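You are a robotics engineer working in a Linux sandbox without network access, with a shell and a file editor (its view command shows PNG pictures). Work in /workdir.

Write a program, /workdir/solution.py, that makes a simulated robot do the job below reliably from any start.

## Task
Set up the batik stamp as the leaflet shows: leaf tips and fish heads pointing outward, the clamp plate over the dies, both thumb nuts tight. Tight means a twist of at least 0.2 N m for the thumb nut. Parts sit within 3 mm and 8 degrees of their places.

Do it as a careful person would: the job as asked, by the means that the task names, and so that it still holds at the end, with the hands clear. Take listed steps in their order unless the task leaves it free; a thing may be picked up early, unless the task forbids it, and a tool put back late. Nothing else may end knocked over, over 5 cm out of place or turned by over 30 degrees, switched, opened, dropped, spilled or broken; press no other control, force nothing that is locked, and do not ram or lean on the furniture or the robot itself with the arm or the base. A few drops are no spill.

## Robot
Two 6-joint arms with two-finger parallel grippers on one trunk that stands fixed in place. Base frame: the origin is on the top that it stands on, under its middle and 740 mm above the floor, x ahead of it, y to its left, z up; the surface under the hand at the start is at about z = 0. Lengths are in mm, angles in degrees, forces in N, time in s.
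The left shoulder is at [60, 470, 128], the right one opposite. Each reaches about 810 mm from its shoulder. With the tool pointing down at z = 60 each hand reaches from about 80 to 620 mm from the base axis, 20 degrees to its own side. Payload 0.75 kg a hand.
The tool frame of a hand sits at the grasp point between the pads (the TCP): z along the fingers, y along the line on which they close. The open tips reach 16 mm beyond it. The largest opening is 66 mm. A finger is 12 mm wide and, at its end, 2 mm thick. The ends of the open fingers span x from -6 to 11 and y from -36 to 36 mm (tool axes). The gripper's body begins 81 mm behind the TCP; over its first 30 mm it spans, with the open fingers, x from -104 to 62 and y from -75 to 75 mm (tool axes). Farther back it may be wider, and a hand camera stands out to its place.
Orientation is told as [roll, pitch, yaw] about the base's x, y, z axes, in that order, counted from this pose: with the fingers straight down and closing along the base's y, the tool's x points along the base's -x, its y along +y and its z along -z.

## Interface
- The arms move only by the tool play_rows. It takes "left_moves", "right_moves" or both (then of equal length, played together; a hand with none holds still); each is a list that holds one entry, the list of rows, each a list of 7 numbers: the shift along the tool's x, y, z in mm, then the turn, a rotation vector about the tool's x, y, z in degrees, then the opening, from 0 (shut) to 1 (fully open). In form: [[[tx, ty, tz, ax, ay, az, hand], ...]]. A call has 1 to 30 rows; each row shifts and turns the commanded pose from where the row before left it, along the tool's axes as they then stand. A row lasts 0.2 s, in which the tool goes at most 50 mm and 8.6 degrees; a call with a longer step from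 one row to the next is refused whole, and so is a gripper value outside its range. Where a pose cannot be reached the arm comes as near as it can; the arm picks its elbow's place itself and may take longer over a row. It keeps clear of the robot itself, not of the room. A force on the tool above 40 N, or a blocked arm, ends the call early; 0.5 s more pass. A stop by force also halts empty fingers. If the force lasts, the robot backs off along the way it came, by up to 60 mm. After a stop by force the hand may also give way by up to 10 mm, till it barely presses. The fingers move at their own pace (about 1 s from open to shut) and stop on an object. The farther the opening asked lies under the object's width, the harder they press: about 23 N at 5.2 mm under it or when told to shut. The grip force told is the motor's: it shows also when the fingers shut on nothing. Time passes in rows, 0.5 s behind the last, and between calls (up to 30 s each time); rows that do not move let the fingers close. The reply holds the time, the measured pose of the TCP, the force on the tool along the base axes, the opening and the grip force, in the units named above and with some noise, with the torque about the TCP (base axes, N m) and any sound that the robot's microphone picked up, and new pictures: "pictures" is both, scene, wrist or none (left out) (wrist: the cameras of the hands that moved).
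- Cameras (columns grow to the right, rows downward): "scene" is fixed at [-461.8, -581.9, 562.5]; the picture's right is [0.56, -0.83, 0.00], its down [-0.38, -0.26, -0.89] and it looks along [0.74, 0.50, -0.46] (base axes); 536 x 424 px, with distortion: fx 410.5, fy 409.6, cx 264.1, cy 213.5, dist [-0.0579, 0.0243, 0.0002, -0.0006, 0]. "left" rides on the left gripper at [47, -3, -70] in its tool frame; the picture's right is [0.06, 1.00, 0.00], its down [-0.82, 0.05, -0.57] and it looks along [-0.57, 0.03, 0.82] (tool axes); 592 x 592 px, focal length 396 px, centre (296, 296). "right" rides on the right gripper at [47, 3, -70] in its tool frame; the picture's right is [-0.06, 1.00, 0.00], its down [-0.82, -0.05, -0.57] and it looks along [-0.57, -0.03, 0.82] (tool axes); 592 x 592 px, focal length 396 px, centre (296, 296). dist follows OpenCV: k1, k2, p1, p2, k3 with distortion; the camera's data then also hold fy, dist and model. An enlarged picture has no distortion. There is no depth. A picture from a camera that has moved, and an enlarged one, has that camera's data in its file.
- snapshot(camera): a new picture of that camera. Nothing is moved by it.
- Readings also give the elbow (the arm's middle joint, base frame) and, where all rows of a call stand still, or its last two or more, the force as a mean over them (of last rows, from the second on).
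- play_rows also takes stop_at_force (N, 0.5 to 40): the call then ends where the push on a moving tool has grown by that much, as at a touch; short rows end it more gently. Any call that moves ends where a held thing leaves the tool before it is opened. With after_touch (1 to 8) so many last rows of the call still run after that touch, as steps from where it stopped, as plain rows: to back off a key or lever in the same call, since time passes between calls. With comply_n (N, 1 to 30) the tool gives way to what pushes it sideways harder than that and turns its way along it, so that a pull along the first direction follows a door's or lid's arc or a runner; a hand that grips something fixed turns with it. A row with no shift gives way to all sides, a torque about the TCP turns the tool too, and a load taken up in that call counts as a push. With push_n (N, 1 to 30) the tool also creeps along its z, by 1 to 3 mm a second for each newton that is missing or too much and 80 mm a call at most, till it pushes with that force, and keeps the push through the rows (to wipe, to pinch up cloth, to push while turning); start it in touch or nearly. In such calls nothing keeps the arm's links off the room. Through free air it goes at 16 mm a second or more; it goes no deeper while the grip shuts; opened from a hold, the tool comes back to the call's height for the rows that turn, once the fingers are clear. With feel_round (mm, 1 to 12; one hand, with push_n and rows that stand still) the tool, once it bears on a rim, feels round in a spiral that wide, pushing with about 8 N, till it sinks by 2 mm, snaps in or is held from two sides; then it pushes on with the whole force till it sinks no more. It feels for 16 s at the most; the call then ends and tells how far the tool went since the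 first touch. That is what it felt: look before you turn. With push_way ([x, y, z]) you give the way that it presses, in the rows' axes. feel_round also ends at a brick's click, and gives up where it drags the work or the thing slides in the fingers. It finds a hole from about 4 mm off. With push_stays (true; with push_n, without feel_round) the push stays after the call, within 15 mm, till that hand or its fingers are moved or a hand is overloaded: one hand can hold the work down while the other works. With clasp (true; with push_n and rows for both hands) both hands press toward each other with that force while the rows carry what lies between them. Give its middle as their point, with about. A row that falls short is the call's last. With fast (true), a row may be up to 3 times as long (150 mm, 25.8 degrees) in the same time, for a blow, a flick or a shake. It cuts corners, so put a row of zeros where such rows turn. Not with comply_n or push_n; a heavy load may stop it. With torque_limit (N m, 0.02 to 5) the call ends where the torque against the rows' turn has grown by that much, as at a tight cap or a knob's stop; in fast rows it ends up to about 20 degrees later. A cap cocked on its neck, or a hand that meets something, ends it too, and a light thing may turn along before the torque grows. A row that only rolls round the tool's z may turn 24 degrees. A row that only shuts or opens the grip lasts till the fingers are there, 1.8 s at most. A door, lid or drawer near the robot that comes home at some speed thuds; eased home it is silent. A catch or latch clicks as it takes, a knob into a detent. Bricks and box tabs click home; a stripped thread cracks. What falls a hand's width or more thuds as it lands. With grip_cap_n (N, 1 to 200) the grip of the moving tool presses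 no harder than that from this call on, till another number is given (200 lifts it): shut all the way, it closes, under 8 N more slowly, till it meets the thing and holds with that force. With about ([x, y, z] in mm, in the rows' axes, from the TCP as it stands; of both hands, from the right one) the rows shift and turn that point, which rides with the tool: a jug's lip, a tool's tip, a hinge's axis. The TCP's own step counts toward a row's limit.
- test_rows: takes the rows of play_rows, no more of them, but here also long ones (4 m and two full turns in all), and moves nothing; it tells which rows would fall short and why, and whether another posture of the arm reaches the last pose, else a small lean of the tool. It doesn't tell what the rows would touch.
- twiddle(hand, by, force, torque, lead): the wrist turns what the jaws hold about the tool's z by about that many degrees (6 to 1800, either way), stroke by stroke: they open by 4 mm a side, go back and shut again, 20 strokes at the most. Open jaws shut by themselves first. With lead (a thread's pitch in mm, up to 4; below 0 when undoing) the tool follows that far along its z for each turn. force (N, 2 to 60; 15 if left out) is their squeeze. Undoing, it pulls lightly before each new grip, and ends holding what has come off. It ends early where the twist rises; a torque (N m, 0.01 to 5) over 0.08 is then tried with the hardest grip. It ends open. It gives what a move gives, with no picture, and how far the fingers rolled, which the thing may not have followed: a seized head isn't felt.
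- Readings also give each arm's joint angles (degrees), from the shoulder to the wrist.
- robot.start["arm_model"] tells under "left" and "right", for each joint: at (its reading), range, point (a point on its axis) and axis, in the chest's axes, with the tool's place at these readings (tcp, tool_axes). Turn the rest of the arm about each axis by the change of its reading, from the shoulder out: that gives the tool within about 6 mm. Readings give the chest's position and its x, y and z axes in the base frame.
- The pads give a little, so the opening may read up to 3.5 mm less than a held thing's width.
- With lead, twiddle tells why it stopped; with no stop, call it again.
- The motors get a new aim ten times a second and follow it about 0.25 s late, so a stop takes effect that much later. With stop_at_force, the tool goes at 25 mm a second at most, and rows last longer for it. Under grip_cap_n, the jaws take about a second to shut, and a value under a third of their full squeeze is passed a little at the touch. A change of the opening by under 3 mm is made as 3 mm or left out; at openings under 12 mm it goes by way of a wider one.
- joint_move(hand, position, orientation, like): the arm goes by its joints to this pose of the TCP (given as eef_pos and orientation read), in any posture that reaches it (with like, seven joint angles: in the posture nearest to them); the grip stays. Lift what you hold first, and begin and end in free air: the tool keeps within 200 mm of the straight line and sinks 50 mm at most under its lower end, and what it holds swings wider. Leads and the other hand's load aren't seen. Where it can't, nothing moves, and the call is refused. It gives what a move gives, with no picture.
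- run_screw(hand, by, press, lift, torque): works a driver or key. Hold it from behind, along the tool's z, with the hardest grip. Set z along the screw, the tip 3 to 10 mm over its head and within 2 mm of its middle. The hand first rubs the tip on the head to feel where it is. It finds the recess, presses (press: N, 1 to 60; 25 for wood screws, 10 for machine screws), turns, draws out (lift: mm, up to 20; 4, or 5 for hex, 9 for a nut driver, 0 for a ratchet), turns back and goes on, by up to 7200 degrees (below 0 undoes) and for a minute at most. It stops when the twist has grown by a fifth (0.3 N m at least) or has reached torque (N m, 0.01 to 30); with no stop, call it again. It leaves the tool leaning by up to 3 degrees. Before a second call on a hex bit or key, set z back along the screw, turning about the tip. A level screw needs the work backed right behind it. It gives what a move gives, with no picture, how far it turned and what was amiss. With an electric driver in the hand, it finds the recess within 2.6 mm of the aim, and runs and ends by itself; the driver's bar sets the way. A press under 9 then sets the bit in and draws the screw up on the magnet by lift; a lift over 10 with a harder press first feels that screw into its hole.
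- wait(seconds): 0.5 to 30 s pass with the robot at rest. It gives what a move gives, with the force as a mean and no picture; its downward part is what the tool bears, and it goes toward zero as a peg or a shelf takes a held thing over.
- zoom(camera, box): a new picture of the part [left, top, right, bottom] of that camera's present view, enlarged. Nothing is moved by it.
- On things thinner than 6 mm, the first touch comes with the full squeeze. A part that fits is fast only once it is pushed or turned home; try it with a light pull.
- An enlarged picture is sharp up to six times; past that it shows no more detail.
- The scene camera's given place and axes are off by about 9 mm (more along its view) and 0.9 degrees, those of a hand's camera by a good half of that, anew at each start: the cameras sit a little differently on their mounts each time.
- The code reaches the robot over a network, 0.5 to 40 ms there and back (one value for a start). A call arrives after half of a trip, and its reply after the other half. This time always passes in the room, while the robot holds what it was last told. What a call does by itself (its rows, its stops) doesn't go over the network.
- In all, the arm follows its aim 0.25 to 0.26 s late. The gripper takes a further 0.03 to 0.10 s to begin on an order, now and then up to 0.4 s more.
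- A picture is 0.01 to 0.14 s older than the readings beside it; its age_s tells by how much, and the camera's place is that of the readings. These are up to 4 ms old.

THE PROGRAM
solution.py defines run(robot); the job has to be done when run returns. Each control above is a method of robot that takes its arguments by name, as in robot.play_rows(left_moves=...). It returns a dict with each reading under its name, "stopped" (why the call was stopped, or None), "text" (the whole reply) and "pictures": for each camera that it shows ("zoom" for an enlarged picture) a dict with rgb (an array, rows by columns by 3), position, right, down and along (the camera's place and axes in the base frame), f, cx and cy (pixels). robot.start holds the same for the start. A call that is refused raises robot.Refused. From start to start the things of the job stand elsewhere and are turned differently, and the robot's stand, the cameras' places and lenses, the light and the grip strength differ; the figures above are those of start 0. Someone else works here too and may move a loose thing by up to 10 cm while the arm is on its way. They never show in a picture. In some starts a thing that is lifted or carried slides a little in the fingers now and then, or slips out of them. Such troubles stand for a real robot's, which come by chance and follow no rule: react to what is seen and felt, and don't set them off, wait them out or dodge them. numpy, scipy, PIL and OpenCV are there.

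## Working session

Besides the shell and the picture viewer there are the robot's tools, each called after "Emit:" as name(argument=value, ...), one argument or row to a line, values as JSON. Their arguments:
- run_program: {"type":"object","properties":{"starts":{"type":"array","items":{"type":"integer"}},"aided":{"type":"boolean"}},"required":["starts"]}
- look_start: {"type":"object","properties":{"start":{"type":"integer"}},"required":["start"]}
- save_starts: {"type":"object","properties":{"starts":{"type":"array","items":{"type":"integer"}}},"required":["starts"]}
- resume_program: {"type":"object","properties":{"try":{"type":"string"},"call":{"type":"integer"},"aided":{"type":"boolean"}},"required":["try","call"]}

Start 0 reads:
clock: 0.0
left_eef_pos: [291.4, 201.7, 295.8]
left_orientation: [0.9, 0.7, -0.2]
left_ft_force: [0.5, -0.6, -0.6]
left_ft_torque: [0.0, 0.03, 0.01]
left_opening: 65.9
left_gripper_force: 0.0
left_joint angles: [49.2, 1.3, 0.0, 75.5, 0.0, 104.4, 48.9]
left_elbow: [103.0, 420.1, 427.0]
right_eef_pos: [300.4, -469.5, 324.1]
right_orientation: [-0.1, 0.9, 0.0]
right_ft_force: [0.8, -0.1, -1.1]
right_ft_torque: [-0.02, 0.01, -0.01]
right_opening: 65.9
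right_gripper_force: 0.2
right_joint angles: [0.2, -19.0, 0.0, 91.0, -0.1, 109.0, 0.1]
right_elbow: [18.1, -470.0, 431.1]
chest position: [0.0, 0.1, 128.0]
chest axes: [[1.0, 0.0, 0.0], [0.0, 1.0, 0.0], [0.0, 0.0, 1.0]]
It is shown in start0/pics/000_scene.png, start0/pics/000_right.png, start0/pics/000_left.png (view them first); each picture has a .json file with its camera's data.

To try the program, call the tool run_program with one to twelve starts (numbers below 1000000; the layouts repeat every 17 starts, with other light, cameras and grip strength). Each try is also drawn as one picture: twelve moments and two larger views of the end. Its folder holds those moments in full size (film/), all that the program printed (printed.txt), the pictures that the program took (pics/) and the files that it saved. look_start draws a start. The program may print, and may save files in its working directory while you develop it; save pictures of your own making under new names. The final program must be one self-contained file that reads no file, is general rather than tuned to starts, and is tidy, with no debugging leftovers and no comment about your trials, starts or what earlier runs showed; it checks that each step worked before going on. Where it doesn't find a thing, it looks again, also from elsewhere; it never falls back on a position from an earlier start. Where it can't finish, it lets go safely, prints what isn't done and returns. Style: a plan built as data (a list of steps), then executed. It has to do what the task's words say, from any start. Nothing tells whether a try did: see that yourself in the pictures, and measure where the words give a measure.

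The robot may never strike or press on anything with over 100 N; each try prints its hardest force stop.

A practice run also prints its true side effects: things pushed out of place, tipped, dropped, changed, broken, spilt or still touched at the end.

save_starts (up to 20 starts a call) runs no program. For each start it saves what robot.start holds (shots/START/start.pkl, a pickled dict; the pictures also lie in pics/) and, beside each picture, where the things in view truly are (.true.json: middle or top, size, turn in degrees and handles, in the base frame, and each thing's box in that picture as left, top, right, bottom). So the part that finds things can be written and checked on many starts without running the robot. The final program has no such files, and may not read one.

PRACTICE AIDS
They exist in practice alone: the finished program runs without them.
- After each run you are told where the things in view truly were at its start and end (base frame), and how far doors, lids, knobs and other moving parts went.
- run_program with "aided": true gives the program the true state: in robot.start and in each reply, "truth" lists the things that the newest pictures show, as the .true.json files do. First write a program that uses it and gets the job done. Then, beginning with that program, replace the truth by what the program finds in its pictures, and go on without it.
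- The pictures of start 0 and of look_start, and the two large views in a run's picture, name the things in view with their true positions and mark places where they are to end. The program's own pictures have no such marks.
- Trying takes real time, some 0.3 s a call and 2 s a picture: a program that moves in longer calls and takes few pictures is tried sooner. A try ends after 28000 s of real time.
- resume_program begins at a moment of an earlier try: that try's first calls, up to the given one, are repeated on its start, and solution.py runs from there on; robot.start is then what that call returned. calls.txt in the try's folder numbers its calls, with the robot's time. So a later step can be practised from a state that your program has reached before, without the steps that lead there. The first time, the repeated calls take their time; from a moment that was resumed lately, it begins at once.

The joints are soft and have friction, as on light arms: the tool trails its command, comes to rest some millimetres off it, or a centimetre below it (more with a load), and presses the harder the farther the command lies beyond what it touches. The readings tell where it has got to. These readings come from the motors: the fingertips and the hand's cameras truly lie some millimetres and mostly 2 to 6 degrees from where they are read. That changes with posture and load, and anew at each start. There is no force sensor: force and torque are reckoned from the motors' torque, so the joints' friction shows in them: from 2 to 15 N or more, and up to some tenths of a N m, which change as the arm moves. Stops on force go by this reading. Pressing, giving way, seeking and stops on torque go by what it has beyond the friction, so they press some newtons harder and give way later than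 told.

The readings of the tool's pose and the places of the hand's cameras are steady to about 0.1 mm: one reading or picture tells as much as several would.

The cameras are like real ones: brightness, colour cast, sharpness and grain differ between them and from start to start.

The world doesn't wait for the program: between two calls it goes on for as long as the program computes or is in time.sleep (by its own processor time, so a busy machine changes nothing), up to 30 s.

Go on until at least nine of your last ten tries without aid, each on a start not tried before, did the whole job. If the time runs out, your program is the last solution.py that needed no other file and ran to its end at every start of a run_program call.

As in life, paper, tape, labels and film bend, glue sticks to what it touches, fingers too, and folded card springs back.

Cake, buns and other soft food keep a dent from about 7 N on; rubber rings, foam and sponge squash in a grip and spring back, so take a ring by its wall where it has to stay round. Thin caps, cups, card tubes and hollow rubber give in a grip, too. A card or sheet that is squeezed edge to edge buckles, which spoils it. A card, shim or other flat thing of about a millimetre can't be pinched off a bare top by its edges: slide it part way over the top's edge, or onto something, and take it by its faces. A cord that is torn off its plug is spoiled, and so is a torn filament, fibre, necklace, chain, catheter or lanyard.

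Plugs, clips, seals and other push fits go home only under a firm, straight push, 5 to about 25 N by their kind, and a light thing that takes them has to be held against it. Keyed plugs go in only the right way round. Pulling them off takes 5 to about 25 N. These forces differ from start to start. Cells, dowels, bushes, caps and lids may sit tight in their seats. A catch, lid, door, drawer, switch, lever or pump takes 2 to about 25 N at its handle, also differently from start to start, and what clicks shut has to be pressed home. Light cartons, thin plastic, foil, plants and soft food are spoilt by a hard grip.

```bash
cd /workdir; ls -laR . | head -60; cat start0/pics/*.json; nproc; free -g; python3 -c "import cv2, scipy, numpy; print(cv2.__version__, scipy.__version__, numpy.__version__)"; pip list 2>/dev/null
```

```text
.:
total 16
drwxr-xr-x  4 agent agent 4096 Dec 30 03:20 .
drwxr-xr-x 22 root  root  4096 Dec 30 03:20 ..
drwxr-xr-x  2 agent agent 4096 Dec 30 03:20 pics
drwxr-xr-x  3 agent agent 4096 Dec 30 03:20 start0

./pics:
total 8
drwxr-xr-x 2 agent agent 4096 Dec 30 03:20 .
drwxr-xr-x 4 agent agent 4096 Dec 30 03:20 ..

./start0:
total 12
drwxr-xr-x 3 agent agent 4096 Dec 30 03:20 .
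drwxr-xr-x 4 agent agent 4096 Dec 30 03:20 ..
drwxr-xr-x 2 agent agent 4096 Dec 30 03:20 pics

./start0/pics:
total 1228
drwxr-xr-x 2 agent agent   4096 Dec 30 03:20 .
drwxr-xr-x 3 agent agent   4096 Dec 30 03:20 ..
-rw-r--r-- 1 agent agent    195 Jan  1  1970 000_left.json
-rw-r--r-- 1 agent agent 495829 Jan  1  1970 000_left.png
-rw-r--r-- 1 agent agent    198 Jan  1  1970 000_right.json
-rw-r--r-- 1 agent agent 343542 Jan  1  1970 000_right.png
-rw-r--r-- 1 agent agent    276 Jan  1  1970 000_scene.json
-rw-r--r-- 1 agent agent 390471 Jan  1  1970 000_scene.png
{"position": [245.3, 198.6, 366.1], "right": [-0.0556, 0.9983, 0.0162], "down": [0.8249, 0.0368, 0.5641], "along": [0.5625, 0.0448, -0.8256], "f": 395.7, "cx": 296.0, "cy": 296.0, "age_s": 0.047}{"position": [253.6, -467.3, 395.2], "right": [0.0599, 0.9982, -0.0025], "down": [0.8265, -0.0483, 0.5609], "along": [0.5598, -0.0357, -0.8279], "f": 395.7, "cx": 296.0, "cy": 296.0, "age_s": 0.035}{"position": [-461.8, -581.9, 562.5], "right": [0.5627, -0.8266, 0.0], "down": [-0.3768, -0.2565, -0.8901], "along": [0.7358, 0.5009, -0.4558], "f": 410.5, "cx": 264.1, "cy": 213.5, "fy": 409.6, "dist": [-0.0579, 0.0243, 0.0002, -0.0006, 0], "model": "radial", "age_s": 0.082}2
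               total        used        free      shared  buff/cache   available
Mem:               3           0           3           0           0           3
Swap:              0           0           0
4.12.0 1.16.1 2.3.5
```

View /workdir/start0/pics/000_scene.png

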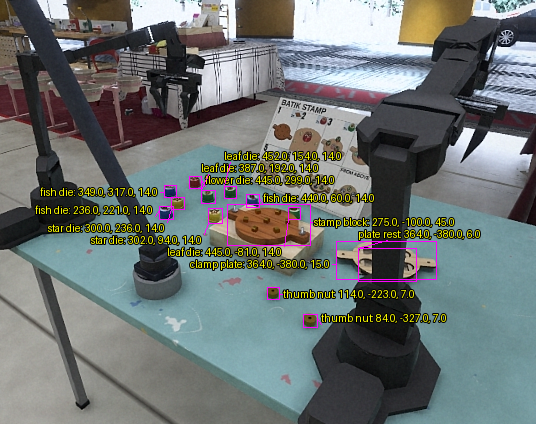

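View /workdir/start0/pics/000_right.png

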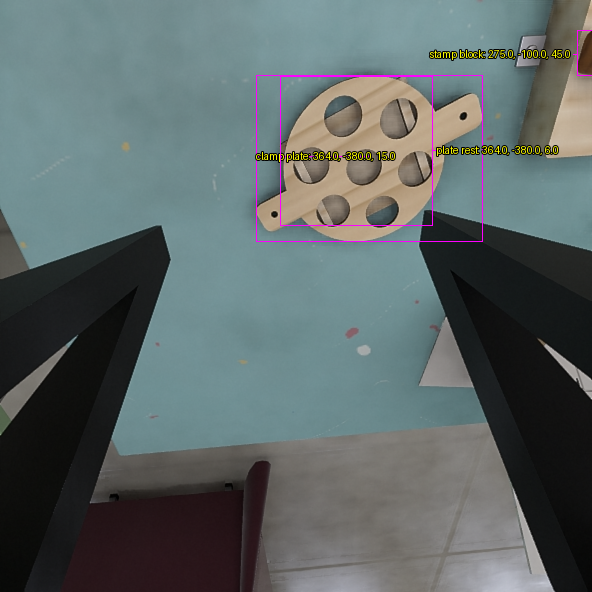

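View /workdir/start0/pics/000_left.png

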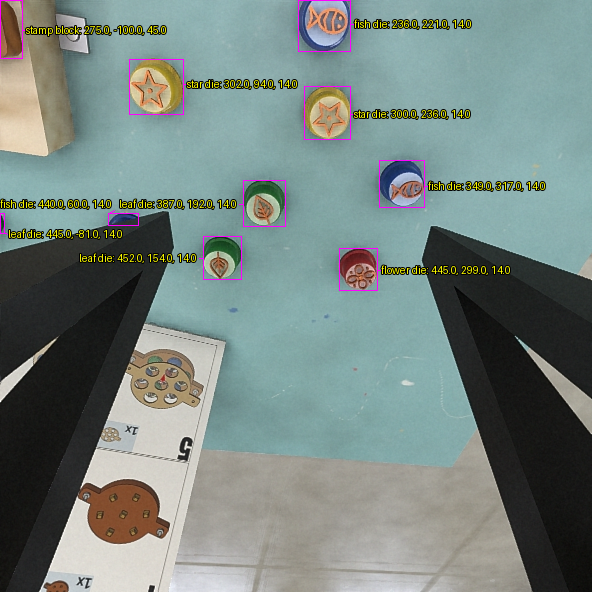

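Emit:
save_starts(
  starts=[0,1,2,3,4,5,6,7,8,9,10,11,12,13,14,15,16],
)

```text
shots/0: start.pkl, pics/000_scene.true.json, pics/000_right.true.json, pics/000_left.true.json
shots/1: start.pkl, pics/000_scene.true.json, pics/000_right.true.json, pics/000_left.true.json
shots/2: start.pkl, pics/000_scene.true.json, pics/000_right.true.json, pics/000_left.true.json
shots/3: start.pkl, pics/000_scene.true.json, pics/000_right.true.json, pics/000_left.true.json
shots/4: start.pkl, pics/000_scene.true.json, pics/000_right.true.json, pics/000_left.true.json
shots/5: start.pkl, pics/000_scene.true.json, pics/000_right.true.json, pics/000_left.true.json
shots/6: start.pkl, pics/000_scene.true.json, pics/000_right.true.json, pics/000_left.true.json
shots/7: start.pkl, pics/000_scene.true.json, pics/000_right.true.json, pics/000_left.true.json
shots/8: start.pkl, pics/000_scene.true.json, pics/000_right.true.json, pics/000_left.true.json
shots/9: start.pkl, pics/000_scene.true.json, pics/000_right.true.json, pics/000_left.true.json
shots/10: start.pkl, pics/000_scene.true.json, pics/000_right.true.json, pics/000_left.true.json
shots/11: start.pkl, pics/000_scene.true.json, pics/000_right.true.json, pics/000_left.true.json
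shots/12: start.pkl, pics/000_scene.true.json, pics/000_right.true.json, pics/000_left.true.json
shots/13: start.pkl, pics/000_scene.true.json, pics/000_right.true.json, pics/000_left.true.json
shots/14: start.pkl, pics/000_scene.true.json, pics/000_right.true.json, pics/000_left.true.json
shots/15: start.pkl, pics/000_scene.true.json, pics/000_right.true.json, pics/000_left.true.json
shots/16: start.pkl, pics/000_scene.true.json, pics/000_right.true.json, pics/000_left.true.json
```

Emit:
look_start(
  start=1,
)

```text
clock: 0.0
left_eef_pos: [310.3, 170.6, 291.5]
left_orientation: [1.0, 0.6, -0.2]
left_ft_force: [-0.3, -0.1, -0.4]
left_ft_torque: [0.01, 0.0, 0.03]
left_opening: 65.9
left_gripper_force: 0.2
left_joint angles: [50.2, 8.6, 0.0, 66.8, -0.2, 105.8, 49.9]
left_elbow: [127.1, 390.2, 416.0]
right_eef_pos: [278.1, -74.4, 290.8]
right_orientation: [-1.1, 0.7, 0.5]
right_ft_force: [-0.7, -1.4, -0.8]
right_ft_torque: [-0.02, 0.02, -0.02]
right_opening: 65.9
right_gripper_force: 0.0
right_joint angles: [61.1, 24.5, 0.0, 43.2, 0.1, 113.6, 60.6]
right_elbow: [145.8, -314.0, 376.0]
chest position: [-0.2, 0.1, 128.0]
chest axes: [[1.0, -0.0002, 0.0], [0.0002, 1.0, 0.0], [0.0, 0.0, 1.0]]
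pictures: runs/002_start1/pics/000_scene.png, runs/002_start1/pics/000_right.png, runs/002_start1/pics/000_left.png
```

```bash
cd /workdir; ls -R shots/0; cat shots/0/pics/000_scene.true.json; echo; python3 -c "
import pickle
d=pickle.load(open('shots/0/start.pkl','rb'))
for k,v in d.items():
    if k=='pictures':
        for c,p in v.items(): print(c,{a:(b.shape if hasattr(b,'shape') and b.ndim>1 else b) for a,b in p.items()})
    else: print(k,':',v)
"
python3 -c "
from PIL import Image
W,H=536,424
for k in range(3):
    im=Image.new('RGB',(W*3,H*2))
    for i in range(6):
        s=k*6+i
        if s>16: break
        im.paste(Image.open(f'shots/{s}/pics/000_scene.png'),((i%3)*W,(i//3)*H))
    im.save(f'pics/scenes{k}.png')
"
```

```text
shots/0:
pics
start.pkl

shots/0/pics:
000_left.json
000_left.png
000_left.true.json
000_right.json
000_right.png
000_right.true.json
000_scene.json
000_scene.png
000_scene.true.json
{"time_s": 0.0, "things": [{"name": "flower die", "centre": [445.0, 299.0, 14.0], "size": [40.0, 40.0, 27.0], "yaw": -154.0, "tilt": 0, "foot_top_z": [0.0, 27.0], "box": [189, 176, 201, 188]}, {"name": "leaf die", "centre": [387.0, 192.0, 14.0], "size": [40.0, 40.0, 27.0], "yaw": 120.0, "tilt": 0, "foot_top_z": [0.0, 27.0], "box": [201, 190, 215, 203]}, {"name": "fish die", "centre": [440.0, 60.0, 14.0], "size": [40.0, 40.0, 27.0], "yaw": -34.0, "tilt": 0, "foot_top_z": [0.0, 27.0], "box": [246, 194, 259, 207]}, {"name": "leaf die", "centre": [452.0, 154.0, 14.0], "size": [40.0, 40.0, 27.0], "yaw": -83.0, "tilt": 0, "foot_top_z": [0.0, 27.0], "box": [224, 186, 236, 198]}, {"name": "fish die", "centre": [349.0, 317.0, 14.0], "size": [40.0, 40.0, 27.0], "yaw": 16.0, "tilt": 0, "foot_top_z": [0.0, 27.0], "box": [164, 185, 176, 197]}, {"name": "leaf die",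 "centre": [445.0, -81.0, 14.0], "size": [40.0, 40.0, 27.0], "yaw": 37.0, "tilt": 0, "foot_top_z": [0.0, 27.0], "box": [288, 207, 300, 219]}, {"name": "fish die", "centre": [236.0, 221.0, 14.0], "size": [40.0, 40.0, 27.0], "yaw": 2.0, "tilt": 0, "foot_top_z": [0.0, 27.0], "box": [159, 206, 173, 219]}, {"name": "clamp plate", "centre": [364.0, -380.0, 15.0], "size": [232.0, 158.0, 5.0], "yaw": -66.0, "tilt": 0, "foot_top_z": [12.0, 17.0], "box": [336, 241, 436, 279]}, {"name": "thumb nut", "centre": [114.0, -223.0, 7.0], "size": [26.0, 26.0, 14.0], "yaw": 29.0, "tilt": 0, "foot_top_z": [0.0, 14.0], "box": [267, 287, 279, 299]}, {"name": "thumb nut", "centre": [84.0, -327.0, 7.0], "size": [26.0, 26.0, 14.0], "yaw": 64.0, "tilt": 0, "foot_top_z": [0.0, 14.0], "box": [303, 314, 317, 327]}, {"name": "star die", "centre": [300.0, 236.0, 14.0], "size": [40.0, 40.0, 27.0], "yaw": -80.0, "tilt": 0, "foot_top_z": [0.0, 27.0], "box": [171, 197, 184, 209]}, {"name": "star die", "centre": [302.0, 94.0, 14.0], "size": [40.0, 40.0, 27.0], "yaw": -50.0, "tilt": 0, "foot_top_z": [0.0, 27.0], "box": [208, 208, 222, 223]}, {"name": "plate rest", "centre": [364.0, -380.0, 6.0], "size": [130.0, 110.0, 12.0], "yaw": -66.0, "tilt": 0, "foot_top_z": [0.0, 12.0], "box": [358, 248, 416, 281]}, {"name": "stamp block", "centre": [275.0, -100.0, 45.0], "size": [232.0, 158.0, 79.0], "yaw": -90.0, "tilt": 0, "foot_top_z": [6.0, 85.0], "box": [227, 204, 310, 245]}]}
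stopped : None
text : clock: 0.0
left_eef_pos: [291.4, 201.7, 295.8]
left_orientation: [0.9, 0.7, -0.2]
left_ft_force: [0.5, -0.6, -0.6]
left_ft_torque: [0.0, 0.03, 0.01]
left_opening: 65.9
left_gripper_force: 0.0
left_joint angles: [49.2, 1.3, 0.0, 75.5, 0.0, 104.4, 48.9]
left_elbow: [103.0, 420.1, 427.0]
right_eef_pos: [300.4, -469.5, 324.1]
right_orientation: [-0.1, 0.9, 0.0]
right_ft_force: [0.8, -0.1, -1.1]
right_ft_torque: [-0.02, 0.01, -0.01]
right_opening: 65.9
right_gripper_force: 0.2
right_joint angles: [0.2, -19.0, 0.0, 91.0, -0.1, 109.0, 0.1]
right_elbow: [18.1, -470.0, 431.1]
chest position: [0.0, 0.1, 128.0]
chest axes: [[1.0, 0.0, 0.0], [0.0, 1.0, 0.0], [0.0, 0.0, 1.0]]
clock : 0.0
left_eef_pos : [291.4, 201.7, 295.8]
left_orientation : [0.9, 0.7, -0.2]
left_ft_force : [0.5, -0.6, -0.6]
left_ft_torque : [0.0, 0.03, 0.01]
left_opening : 65.9
left_gripper_force : 0.0
left_joint angles : [49.2, 1.3, 0.0, 75.5, 0.0, 104.4, 48.9]
left_elbow : [103.0, 420.1, 427.0]
right_eef_pos : [300.4, -469.5, 324.1]
right_orientation : [-0.1, 0.9, 0.0]
right_ft_force : [0.8, -0.1, -1.1]
right_ft_torque : [-0.02, 0.01, -0.01]
right_opening : 65.9
right_gripper_force : 0.2
right_joint angles : [0.2, -19.0, 0.0, 91.0, -0.1, 109.0, 0.1]
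right_elbow : [18.1, -470.0, 431.1]
chest position : [0.0, 0.1, 128.0]
chest axes : [[1.0, 0.0, 0.0], [0.0, 1.0, 0.0], [0.0, 0.0, 1.0]]
scene {'position': array([-461.8, -581.9,  562.5]), 'right': array([ 0.5627, -0.8266,  0.    ]), 'down': array([-0.3768, -0.2565, -0.8901]), 'along': array([ 0.7358,  0.5009, -0.4558]), 'f': 410.5, 'cx': 264.1, 'cy': 213.5, 'fy': 409.6, 'dist': array([-0.0579,  0.0243,  0.0002, -0.0006,  0.    ]), 'model': 'radial', 'age_s': 0.082, 'rgb': (424, 536, 3)}
right {'position': array([ 253.6, -467.3,  395.2]), 'right': array([ 0.0599,  0.9982, -0.0025]), 'down': array([ 0.8265, -0.0483,  0.5609]), 'along': array([ 0.5598, -0.0357, -0.8279]), 'f': 395.7, 'cx': 296.0, 'cy': 296.0, 'age_s': 0.035, 'rgb': (592, 592, 3)}
left {'position': array([245.3, 198.6, 366.1]), 'right': array([-0.0556,  0.9983,  0.0162]), 'down': array([0.8249, 0.0368, 0.5641]), 'along': array([ 0.5625,  0.0448, -0.8256]), 'f': 395.7, 'cx': 296.0, 'cy': 296.0, 'age_s': 0.047, 'rgb': (592, 592, 3)}
arm_model : {'left': {'at': [49.21, 1.28, 0.0, 75.51, 0.02, 104.37, 48.94], 'range': [[-175.0, 175.0], [-104.0, 70.0], [0.0, 0.0], [2.0, 178.0], [-175.0, 175.0], [-105.0, 126.0], [-175.0, 175.0]], 'point': [[60.0, 470.0, -48.0], [60.0, 470.0, 0.0], [60.0, 470.0, 0.0], [103.3, 419.9, 298.6], [230.5, 272.4, 344.3], [294.1, 198.7, 367.2], [292.6, 200.3, 262.5]], 'axis': [[0.0, 0.0, -1.0], [0.7571, 0.6533, 0.0], [0.0, 0.0, 0.0], [0.7571, 0.6533, 0.0], [-0.636, 0.7371, -0.2285], [0.7572, 0.6532, -0.0004], [0.0136, -0.0151, 0.9998]], 'slides': [False, False, False, False, False, False, False], 'tcp': [291.4, 201.7, 167.5], 'tool_axes': [[-0.9999, 0.004, 0.0128], [0.0042, 0.9999, 0.0151], [-0.0128, 0.0151, -0.9998]]}, 'right': {'at': [0.17, -19.03, 0.0, 90.97, -0.09, 109.02, 0.11], 'range':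 [[-175.0, 175.0], [-104.0, 70.0], [0.0, 0.0], [2.0, 178.0], [-175.0, 175.0], [-105.0, 126.0], [-175.0, 175.0]], 'point': [[60.0, -470.0, -48.0], [60.0, -470.0, 0.0], [60.0, -470.0, 0.0], [18.5, -470.1, 303.1], [208.6, -469.6, 365.1], [303.7, -469.3, 396.1], [301.9, -469.4, 291.3]], 'axis': [[0.0, 0.0, 1.0], [-0.0029, 1.0, 0.0], [0.0, 0.0, 0.0], [-0.0029, 1.0, 0.0], [0.9507, 0.0028, 0.31], [-0.0025, 1.0, -0.0015], [-0.0168, -0.0015, -0.9999]], 'slides': [False, False, False, False, False, False, False], 'tcp': [300.4, -469.6, 196.3], 'tool_axes': [[-0.9999, 0.0003, 0.016], [0.0002, 1.0, -0.0015], [-0.016, -0.0015, -0.9999]]}}
```

View /workdir/pics/scenes0.png

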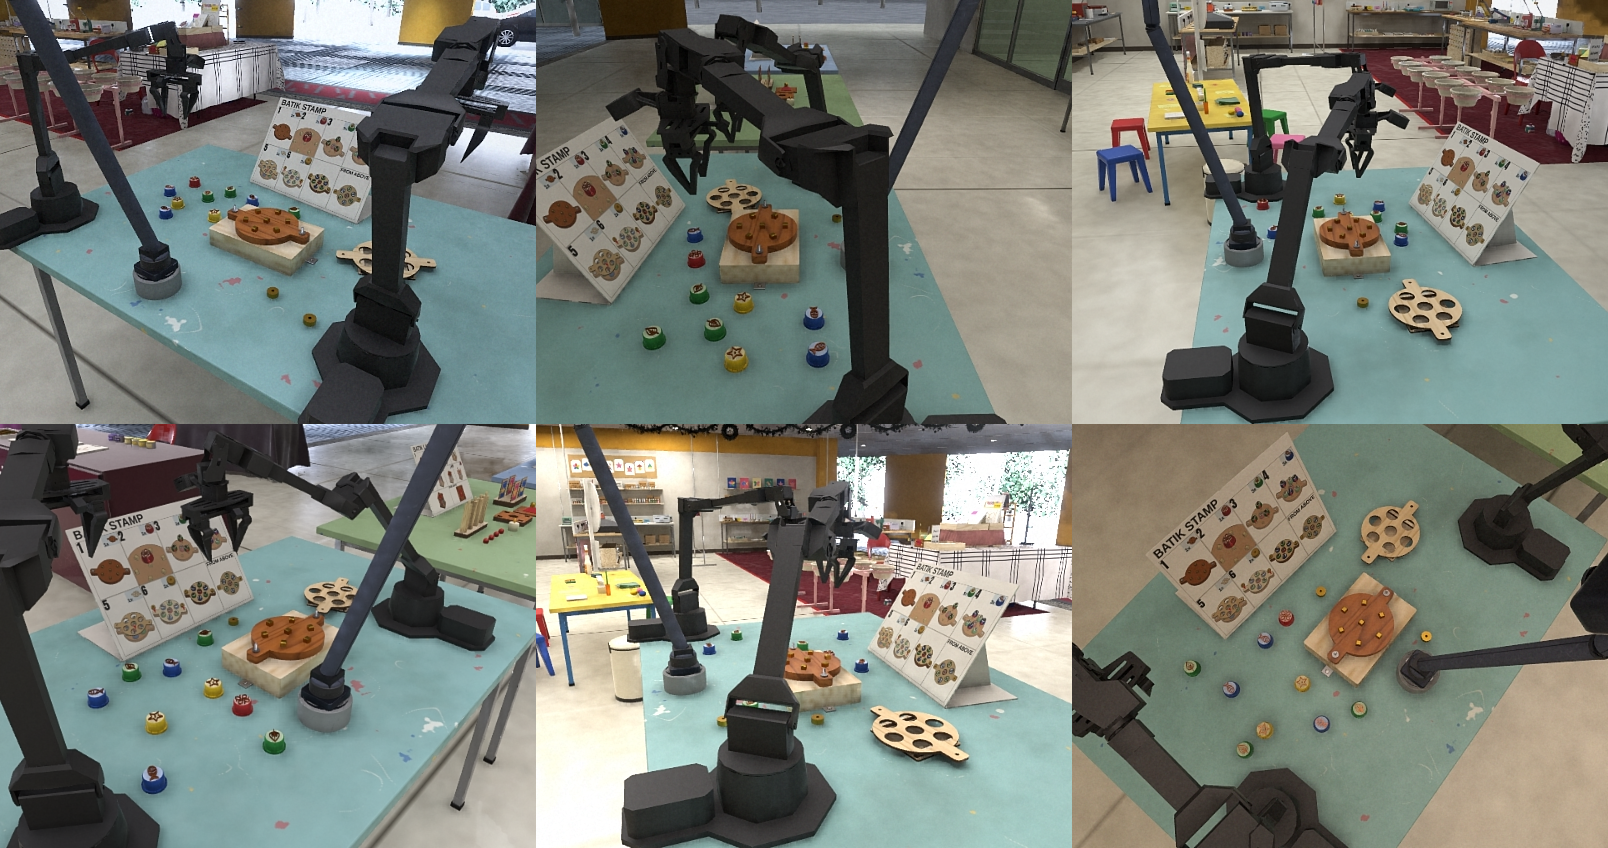

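View /workdir/pics/scenes1.png

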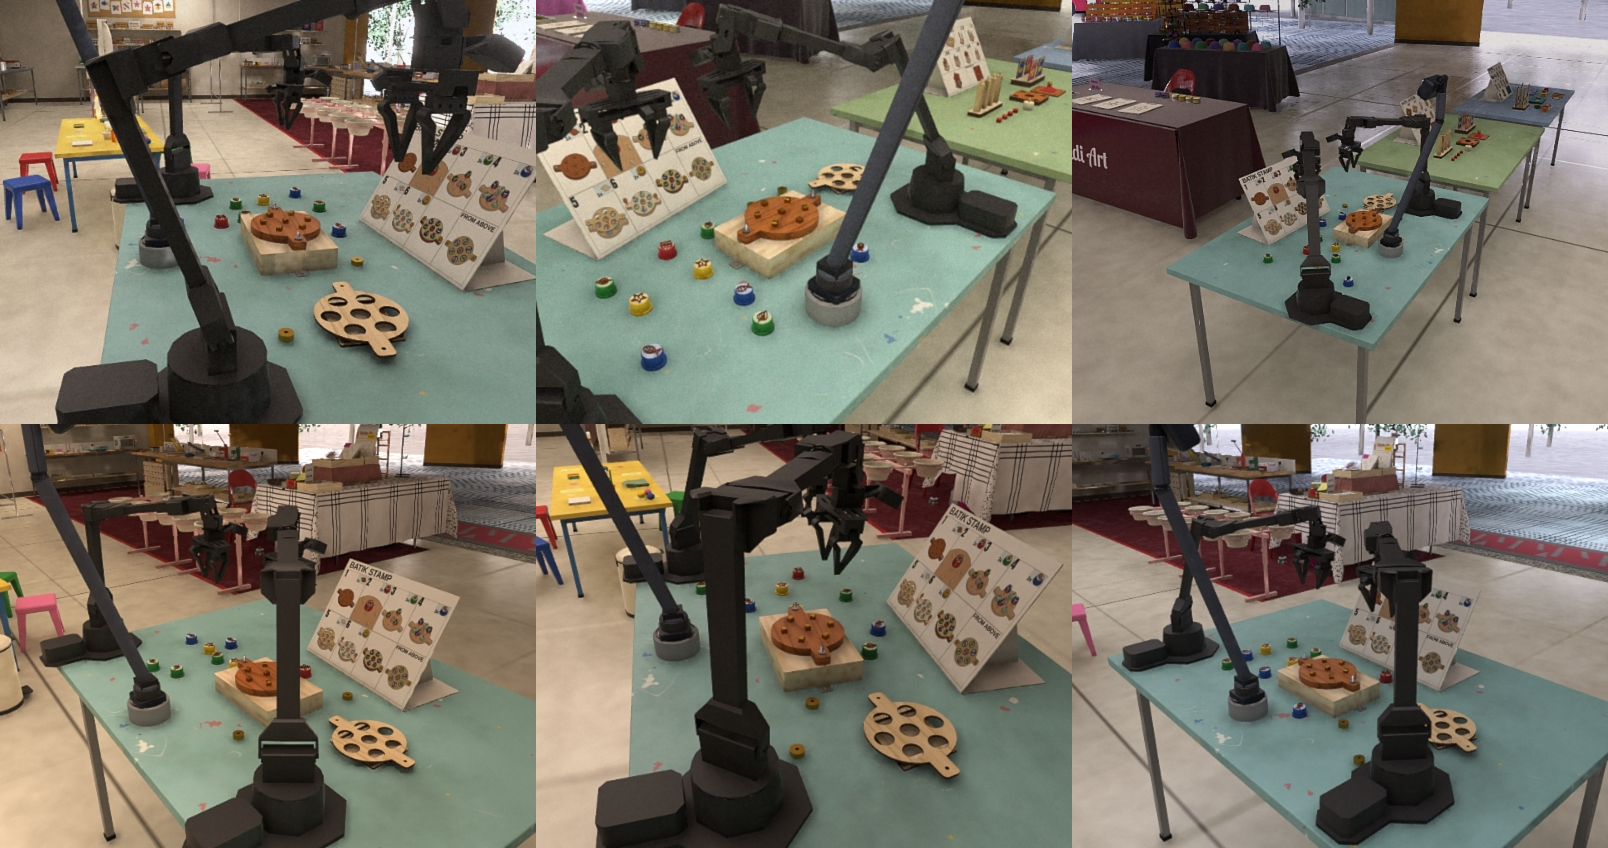

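View /workdir/pics/scenes2.png

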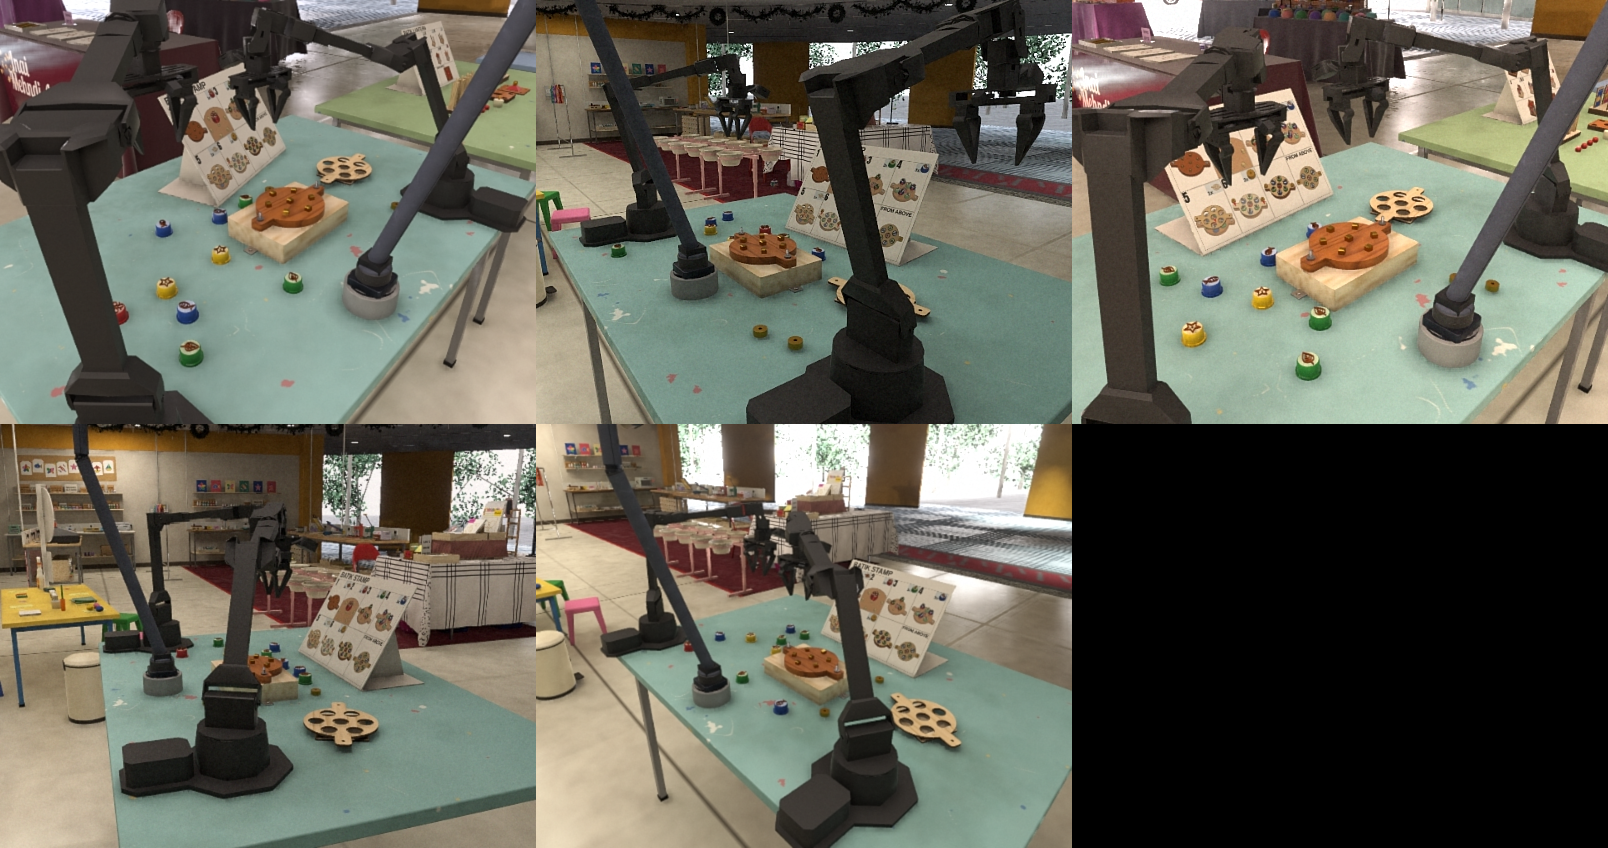

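```bash
cd /workdir; python3 -c "
import json,pickle
for s in range(17):
    th={}
    for c in ['scene','left','right']:
        for t in json.load(open(f'shots/{s}/pics/000_{c}.true.json'))['things']:
            th[(t['name'],tuple(t['centre']))]=t
    d=pickle.load(open(f'shots/{s}/start.pkl','rb'))
    print('---',s,d['left_eef_pos'],d['right_eef_pos'],d['pictures']['scene']['position'],d['pictures']['scene']['f'],d['pictures']['left']['f'],d['pictures']['left']['rgb'].shape, d['left_elbow'])
    print('; '.join(f\"{k[0]} {int(k[1][0])},{int(k[1][1])},{int(k[1][2])} y{int(t['yaw'])}\" for k,t in sorted(th.items())))
"
```

```text
--- 0 [291.4, 201.7, 295.8] [300.4, -469.5, 324.1] [-461.8 -581.9  562.5] 410.5 395.7 (592, 592, 3) [103.0, 420.1, 427.0]
clamp plate 364,-380,15 y-66; fish die 236,221,14 y2; fish die 349,317,14 y16; fish die 440,60,14 y-34; flower die 445,299,14 y-154; leaf die 387,192,14 y120; leaf die 445,-81,14 y37; leaf die 452,154,14 y-83; plate rest 364,-380,6 y-66; stamp block 275,-100,45 y-90; star die 300,236,14 y-80; star die 302,94,14 y-50; thumb nut 84,-327,7 y64; thumb nut 114,-223,7 y29
--- 1 [310.3, 170.6, 291.5] [278.1, -74.4, 290.8] [147.  792.4 568.2] 432.1 395.7 (592, 592, 3) [127.1, 390.2, 416.0]
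clamp plate 326,-313,15 y-77; fish die 113,277,14 y130; fish die 116,189,14 y2; fish die 398,-109,14 y-71; flower die 374,-6,14 y123; leaf die 296,216,14 y64; leaf die 344,116,14 y-19; leaf die 402,236,14 y-113; leaflet 583,-83,133 y-98; plate rest 326,-313,6 y-77; stamp block 225,-50,45 y-90; star die 250,286,14 y-80; star die 252,144,14 y-50; thumb nut 41,-191,7 y-148
--- 2 [342.3, 305.3, 255.7] [283.9, -41.8, 253.4] [   54.6 -1251.5   668.1] 533.6 395.7 (592, 592, 3) [87.0, 454.0, 431.9]
clamp plate 391,-300,15 y-86; fish die 81,119,14 y154; fish die 414,266,14 y85; fish die 424,30,14 y-127; flower die 54,324,14 y56; leaf die 221,243,14 y134; leaf die 387,189,14 y134; leaf die 443,101,14 y-102; leaflet 639,98,133 y-83; plate rest 391,-300,6 y-86; stamp block 275,0,45 y-90; star die 300,336,14 y-80; star die 302,194,14 y-50; thumb nut 263,-255,7 y139
--- 3 [304.6, 287.8, 322.7] [287.4, -21.7, 253.9] [-396.6  632.8  600.8] 493.3 395.7 (592, 592, 3) [78.1, 456.1, 433.0]
clamp plate 277,-416,15 y-70; fish die 92,322,14 y-116; fish die 319,105,14 y-77; fish die 342,269,14 y-35; flower die 122,93,14 y111; leaf die 12,127,14 y46; leaf die 361,-26,14 y-21; leaf die 367,174,14 y-80; leaflet 523,-53,133 y-89; stamp block 175,-100,45 y-90; star die 200,236,14 y-80; star die 202,94,14 y-50; thumb nut 293,-151,7 y84; thumb nut 373,-130,7 y102
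--- 4 [304.5, 179.9, 254.9] [344.0, -73.4, 253.0] [  -66.6 -1010.1   413.5] 440.2 395.7 (592, 592, 3) [115.0, 405.0, 422.0]
clamp plate 377,-396,15 y-80; fish die 96,240,14 y-179; fish die 452,-42,14 y-37; fish die 531,237,14 y149; flower die 399,55,14 y-43; leaf die 114,-185,14 y141; leaf die 203,353,14 y-35; leaf die 364,169,14 y39; leaflet 625,-115,133 y-95; plate rest 377,-396,6 y-80; stamp block 275,-100,45 y-90; star die 300,236,14 y-80; star die 302,94,14 y-50; thumb nut 50,-220,7 y-6; thumb nut 228,-278,7 y-55
--- 5 [363.7, 450.8, 287.5] [300.0, -469.3, 324.0] [  -6.3  328.3 1076.2] 450.2 395.7 (592, 592, 3) [73.0, 469.1, 433.8]
clamp plate 284,-276,15 y-89; fish die 104,240,14 y-79; fish die 328,313,14 y83; fish die 346,168,14 y103; flower die 344,89,14 y-100; leaf die 55,158,14 y-98; leaf die 206,399,14 y-86; leaf die 440,335,14 y-99; plate rest 284,-276,6 y-89; star die 200,336,14 y-80; star die 202,194,14 y-50; thumb nut 36,-92,7 y93; thumb nut 320,-22,7 y89
--- 6 [339.3, 245.5, 255.6] [300.2, -470.0, 324.0] [   3.9 -948.7  437.4] 471.8 395.7 (592, 592, 3) [109.2, 430.2, 427.0]
clamp plate 321,-324,15 y-93; fish die 413,390,14 y6; fish die 430,60,14 y6; flower die 152,177,14 y53; leaf die 214,317,14 y-168; leaf die 218,200,14 y-87; leaf die 443,249,14 y53; plate rest 321,-324,6 y-93; stamp block 275,0,45 y-90; star die 300,336,14 y-80; star die 302,194,14 y-50; thumb nut 184,-346,7 y178; thumb nut 405,-113,7 y-59
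--- 7 [317.0, 157.0, 255.1] [339.6, -92.6, 254.0] [-418.9  561.9  591.8] 488.8 395.7 (592, 592, 3) [131.0, 383.0, 412.9]
clamp plate 299,-427,15 y-108; fish die 59,-160,14 y-149; fish die 124,290,14 y-62; fish die 135,91,14 y-16; flower die 360,105,14 y109; leaf die 55,120,14 y-162; leaf die 340,255,14 y-31; leaf die 359,-5,14 y45; leaflet 578,28,133 y-79; plate rest 299,-427,6 y-108; stamp block 225,-100,45 y-90; star die 250,236,14 y-80; star die 252,94,14 y-50; thumb nut 374,-149,7 y96; thumb nut 378,-258,7 y26
--- 8 [345.5, 74.3, 253.8] [299.5, -188.0, 255.7] [-762.7 1747.2 1083.7] 533.6 395.7 (592, 592, 3) [183.0, 298.9, 349.9]
clamp plate 243,-399,15 y-93; fish die 32,294,14 y-157; fish die 323,-174,14 y-100; fish die 368,-69,14 y95; flower die 289,173,14 y-71; leaf die 155,172,14 y-71; leaf die 306,63,14 y-62; leaf die 386,307,14 y-110; leaflet 528,-12,133 y-97; plate rest 243,-399,6 y-93; stamp block 175,-100,45 y-90; star die 202,94,14 y-50; thumb nut 373,-286,7 y-73
--- 9 [297.0, 192.9, 255.2] [337.4, -100.1, 254.5] [ -398.  -1071.6   675.7] 533.6 395.7 (592, 592, 3) [106.2, 417.1, 426.0]
clamp plate 329,-403,15 y-89; fish die 291,336,14 y-167; fish die 372,229,14 y4; flower die 431,-58,14 y-118; leaf die 113,233,14 y-170; leaf die 151,156,14 y128; leaf die 284,162,14 y93; leaflet 612,-154,133 y-96; plate rest 329,-403,6 y-89; stamp block 275,-100,45 y-90; star die 300,236,14 y-80; star die 302,94,14 y-50; thumb nut 120,-210,7 y160; thumb nut 433,-225,7 y-105
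--- 10 [337.7, 104.8, 254.3] [301.1, -185.2, 256.0] [  14.6 -973.6  580.9] 481.3 395.7 (592, 592, 3) [164.2, 333.1, 381.1]
clamp plate 370,-404,15 y-81; fish die 191,157,14 y18; fish die 468,-46,14 y131; flower die 374,331,14 y-47; leaf die 85,300,14 y102; leaf die 408,-136,14 y-103; leaf die 459,150,14 y-94; leaflet 636,-118,133 y-94; plate rest 370,-404,6 y-81; stamp block 275,-100,45 y-90; star die 300,236,14 y-80; star die 302,94,14 y-50; thumb nut 171,-394,7 y-120; thumb nut 233,-278,7 y113
--- 11 [327.2, 134.1, 254.1] [309.2, -169.8, 254.9] [ -622.6 -1056.1   688. ] 533.6 395.7 (592, 592, 3) [146.1, 362.1, 401.1]
clamp plate 297,-387,15 y-107; fish die 90,-97,14 y-57; fish die 152,147,14 y79; fish die 179,285,14 y45; flower die 393,-110,14 y111; leaf die 99,269,14 y58; leaf die 345,271,14 y51; leaf die 347,150,14 y-13; leaflet 548,-50,133 y-91; plate rest 297,-387,6 y-107; stamp block 225,-50,45 y-90; star die 250,286,14 y-80; star die 252,144,14 y-50; thumb nut 59,-349,7 y31; thumb nut 133,-215,7 y-131
--- 12 [275.3, 223.6, 317.4] [342.0, -82.7, 254.1] [-287.6  593.2  582. ] 450.3 395.7 (592, 592, 3) [88.0, 438.1, 430.8]
clamp plate 347,-436,15 y-84; fish die 220,251,14 y-68; fish die 419,-13,14 y-56; fish die 475,112,14 y-113; flower die 310,339,14 y-115; leaf die 132,63,14 y-115; leaf die 142,308,14 y131; leaf die 422,-105,14 y-60; leaflet 616,-227,133 y-74; plate rest 347,-436,6 y-84; stamp block 275,-100,45 y-90; star die 300,236,14 y-80; star die 302,94,14 y-50; thumb nut 130,-345,7 y-17; thumb nut 423,-196,7 y-144
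--- 13 [279.5, 312.1, 299.3] [300.6, -470.5, 324.0] [-320.6 -787.9  402.2] 431.6 395.7 (592, 592, 3) [45.0, 480.9, 432.9]
clamp plate 271,-272,15 y-80; fish die 235,405,14 y108; fish die 312,436,14 y-118; fish die 328,-19,14 y166; flower die 324,225,14 y22; leaf die -75,316,14 y-177; leaf die 326,130,14 y52; leaflet 523,38,133 y-84; plate rest 271,-272,6 y-80; stamp block 175,0,45 y-90; star die 200,336,14 y-80; star die 202,194,14 y-50; thumb nut 16,-238,7 y25; thumb nut 43,-305,7 y40
--- 14 [319.4, 151.0, 254.9] [329.4, -125.4, 254.3] [-306.7  564.5  528. ] 497.7 395.7 (592, 592, 3) [135.2, 378.1, 410.0]
clamp plate 378,-345,15 y-77; fish die 397,191,14 y172; fish die 407,48,14 y33; fish die 426,-96,14 y64; flower die 507,304,14 y-97; leaf die 116,198,14 y-99; leaf die 187,108,14 y-88; leaf die 486,232,14 y117; leaflet 633,-63,133 y-85; plate rest 378,-345,6 y-77; stamp block 275,-50,45 y-90; star die 300,286,14 y-80; star die 302,144,14 y-50; thumb nut 33,-194,7 y-143; thumb nut 95,-164,7 y-35
--- 15 [323.6, 265.1, 255.7] [283.9, -41.8, 253.9] [ -163.3 -1337.3   465.4] 533.6 395.7 (592, 592, 3) [91.0, 446.1, 431.1]
clamp plate 324,-370,15 y-113; fish die 362,92,14 y158; fish die 381,6,14 y90; fish die 404,286,14 y-159; flower die 102,314,14 y11; leaf die 245,411,14 y-129; leaf die 350,207,14 y-40; leaf die 372,-57,14 y72; leaflet 572,40,133 y-89; plate rest 324,-370,6 y-113; stamp block 225,-50,45 y-90; star die 252,144,14 y-50; thumb nut 360,-156,7 y-29
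--- 16 [347.2, 232.6, 255.2] [284.9, -39.4, 253.6] [-429.7 -808.1  572.2] 382.9 395.7 (592, 592, 3) [120.0, 420.0, 424.0]
clamp plate 332,-441,15 y-108; fish die 102,-168,14 y89; fish die 223,320,14 y-152; fish die 462,204,14 y64; flower die 99,314,14 y-38; leaf die 115,23,14 y90; leaf die 370,148,14 y-84; leaf die 463,127,14 y70; leaflet 614,-104,133 y-94; stamp block 275,-100,45 y-90; star die 300,236,14 y-80; star die 302,94,14 y-50; thumb nut 172,-257,7 y-109; thumb nut 411,-250,7 y-118
```

View /workdir/runs/002_start1/pics/000_right.png

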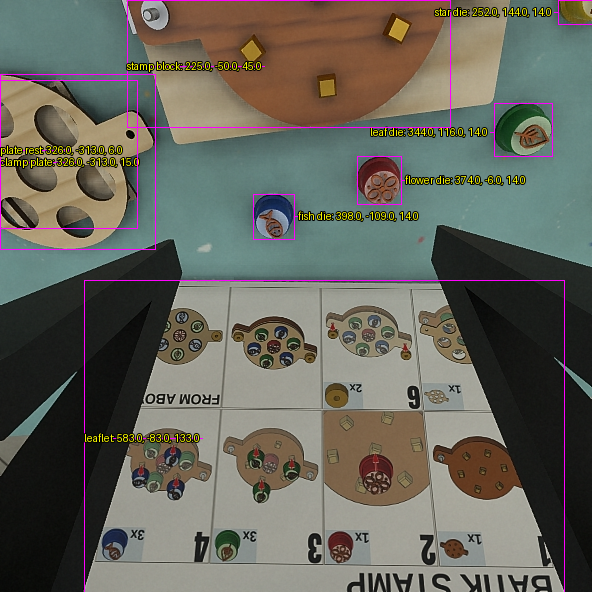

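```bash
cd /workdir; cat > solution.py <<'EOF'
import numpy as np
from PIL import Image
def run(robot):
    print(robot.start.keys())
    print(robot.start.get('truth'))
    boxes=[(80,280,580,592),(130,280,260,410),(215,280,345,410),(310,280,440,410),(110,410,260,570),(190,410,350,570),(300,410,460,570),(100,0,300,150),(300,0,500,150),(0,70,180,250),(480,90,560,170),(340,140,420,220),(235,175,315,255)]
    for i,b in enumerate(boxes):
        r=robot.zoom(camera='right',box=list(b))
        if i==0:
            print(r.keys()); print(r['text'])
        p=r['pictures']['zoom']
        print({k:(v.shape if k=='rgb' else v) for k,v in p.items()})
        Image.fromarray(p['rgb'][::-1,::-1]).save(f'z{i}.png')
EOF
```

```text
(no output)
```

Emit:
run_program(
  starts=[1],
  aided=true,
)

```text
start 1: the program ran to its end; ended at 4 s after 13 calls; force stops 0; side effects: none; picture: runs/003_start1/film.png
truly, at the start (base frame, mm): flower die middle [374.0, -6.0, 14.0], turned 123.0 degrees; leaf die middle [344.0, 116.0, 14.0], turned -19.0 degrees; fish die middle [398.0, -109.0, 14.0], turned -71.0 degrees; leaf die middle [296.0, 216.0, 14.0], turned 64.0 degrees; fish die middle [116.0, 189.0, 14.0], turned 2.0 degrees; leaf die middle [402.0, 236.0, 14.0], turned -113.0 degrees; fish die middle [113.0, 277.0, 14.0], turned 130.0 degrees; clamp plate middle [326.0, -313.0, 15.0], turned -77.0 degrees; thumb nut middle [41.0, -191.0, 7.0], turned -148.0 degrees; stamp block middle [225.0, -50.0, 45.0], turned -90.0 degrees; star die middle [252.0, 144.0, 14.0], turned -50.0 degrees; star die middle [250.0, 286.0, 14.0], turned -80.0 degrees; leaflet middle [583.0, -83.0, 133.0], turned -98.0 degrees; plate rest middle [326.0, -313.0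, 6.0], turned -77.0 degrees
truly, at the end (base frame, mm): flower die middle [374.0, -6.0, 14.0], turned 123.0 degrees; leaf die middle [344.0, 116.0, 14.0], turned -19.0 degrees; fish die middle [398.0, -109.0, 14.0], turned -71.0 degrees; leaf die middle [296.0, 216.0, 14.0], turned 64.0 degrees; fish die middle [116.0, 189.0, 14.0], turned 2.0 degrees; leaf die middle [402.0, 236.0, 14.0], turned -113.0 degrees; fish die middle [113.0, 277.0, 14.0], turned 130.0 degrees; clamp plate middle [326.0, -313.0, 15.0], turned -77.0 degrees; thumb nut middle [41.0, -191.0, 7.0], turned -148.0 degrees; stamp block middle [225.0, -50.0, 45.0], turned -90.0 degrees; star die middle [252.0, 144.0, 14.0], turned -50.0 degrees; star die middle [250.0, 286.0, 14.0], turned -80.0 degrees; leaflet middle [583.0, -83.0, 133.0], turned -98.0 degrees; plate rest middle [326.0, -313.0, 6.0], turned -77.0 degrees
ght': array([ 0.0487,  0.9986, -0.0235]), 'down': array([ 0.8247, -0.027 ,  0.5648]), 'along': array([ 0.5633, -0.0469, -0.8249]), 'f': 1801.8, 'cx': -63.8, 'cy': 72.9, 'age_s': 0.042, 'rgb': (592, 592, 3)}
{'position': array([231.2, -70.5, 361.5]), 'right': array([ 0.0487,  0.9986, -0.0234]), 'down': array([ 0.8247, -0.027 ,  0.5648]), 'along': array([ 0.5633, -0.0468, -0.8249]), 'f': 1464.0, 'cx': 706.7, 'cy': -421.8, 'age_s': 0.018, 'rgb': (592, 592, 3)}
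{'position': array([231.2, -70.5, 361.5]), 'right': array([ 0.0487,  0.9986, -0.0233]), 'down': array([ 0.8247, -0.0271,  0.5649]), 'along': array([ 0.5634, -0.0467, -0.8249]), 'f': 1464.0, 'cx': 392.2, 'cy': -421.8, 'age_s': 0.041, 'rgb': (592, 592, 3)}
{'position': array([231.2, -70.5, 361.6]), 'right': array([ 0.0487,  0.9986, -0.0232]), 'down': array([ 0.8247, -0.0271,  0.5649]), 'along': array([ 0.5634, -0.0466, -0.8248]), 'f': 1464.0, 'cx': -14.8, 'cy': -421.8, 'age_s': 0.021, 'rgb': (592, 592, 3)}
{'position': array([231.2, -70.4, 361.6]), 'right': array([ 0.0487,  0.9986, -0.0231]), 'down': array([ 0.8246, -0.0272,  0.5649]), 'along': array([ 0.5634, -0.0465, -0.8248]), 'f': 1171.2, 'cx': 580.2, 'cy': 876.2, 'age_s': 0.031, 'rgb': (592, 592, 3)}
{'position': array([231.2, -70.4, 361.6]), 'right': array([ 0.0487,  0.9986, -0.023 ]), 'down': array([ 0.8246, -0.0272,  0.565 ]), 'along': array([ 0.5635, -0.0464, -0.8248]), 'f': 1171.2, 'cx': -11.8, 'cy': 876.2, 'age_s': 0.027, 'rgb': (592, 592, 3)}
{'position': array([231.2, -70.4, 361.6]), 'right': array([ 0.0487,  0.9986, -0.0229]), 'down': array([ 0.8246, -0.0273,  0.565 ]), 'along': array([ 0.5635, -0.0464, -0.8248]), 'f': 1301.3, 'cx': 973.5, 'cy': 743.3, 'age_s': 0.027, 'rgb': (592, 592, 3)}
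{'position': array([231.2, -70.4, 361.7]), 'right': array([ 0.0487,  0.9986, -0.0229]), 'down': array([ 0.8246, -0.0273,  0.565 ]), 'along': array([ 0.5635, -0.0463, -0.8248]), 'f': 2928.0, 'cx': -1361.6, 'cy': 1524.4, 'age_s': 0.027, 'rgb': (592, 592, 3)}
{'position': array([231.2, -70.4, 361.7]), 'right': array([ 0.0487,  0.9986, -0.0228]), 'down': array([ 0.8246, -0.0273,  0.565 ]), 'along': array([ 0.5635, -0.0463, -0.8248]), 'f': 2928.0, 'cx': -325.6, 'cy': 1154.4, 'age_s': 0.047, 'rgb': (592, 592, 3)}
{'position': array([231.2, -70.4, 361.7]), 'right': array([ 0.0487,  0.9986, -0.0228]), 'down': array([ 0.8246, -0.0274,  0.565 ]), 'along': array([ 0.5635, -0.0463, -0.8248]), 'f': 2928.0, 'cx': 451.4, 'cy': 895.4, 'age_s': 0.03, 'rgb': (592, 592, 3)}
```

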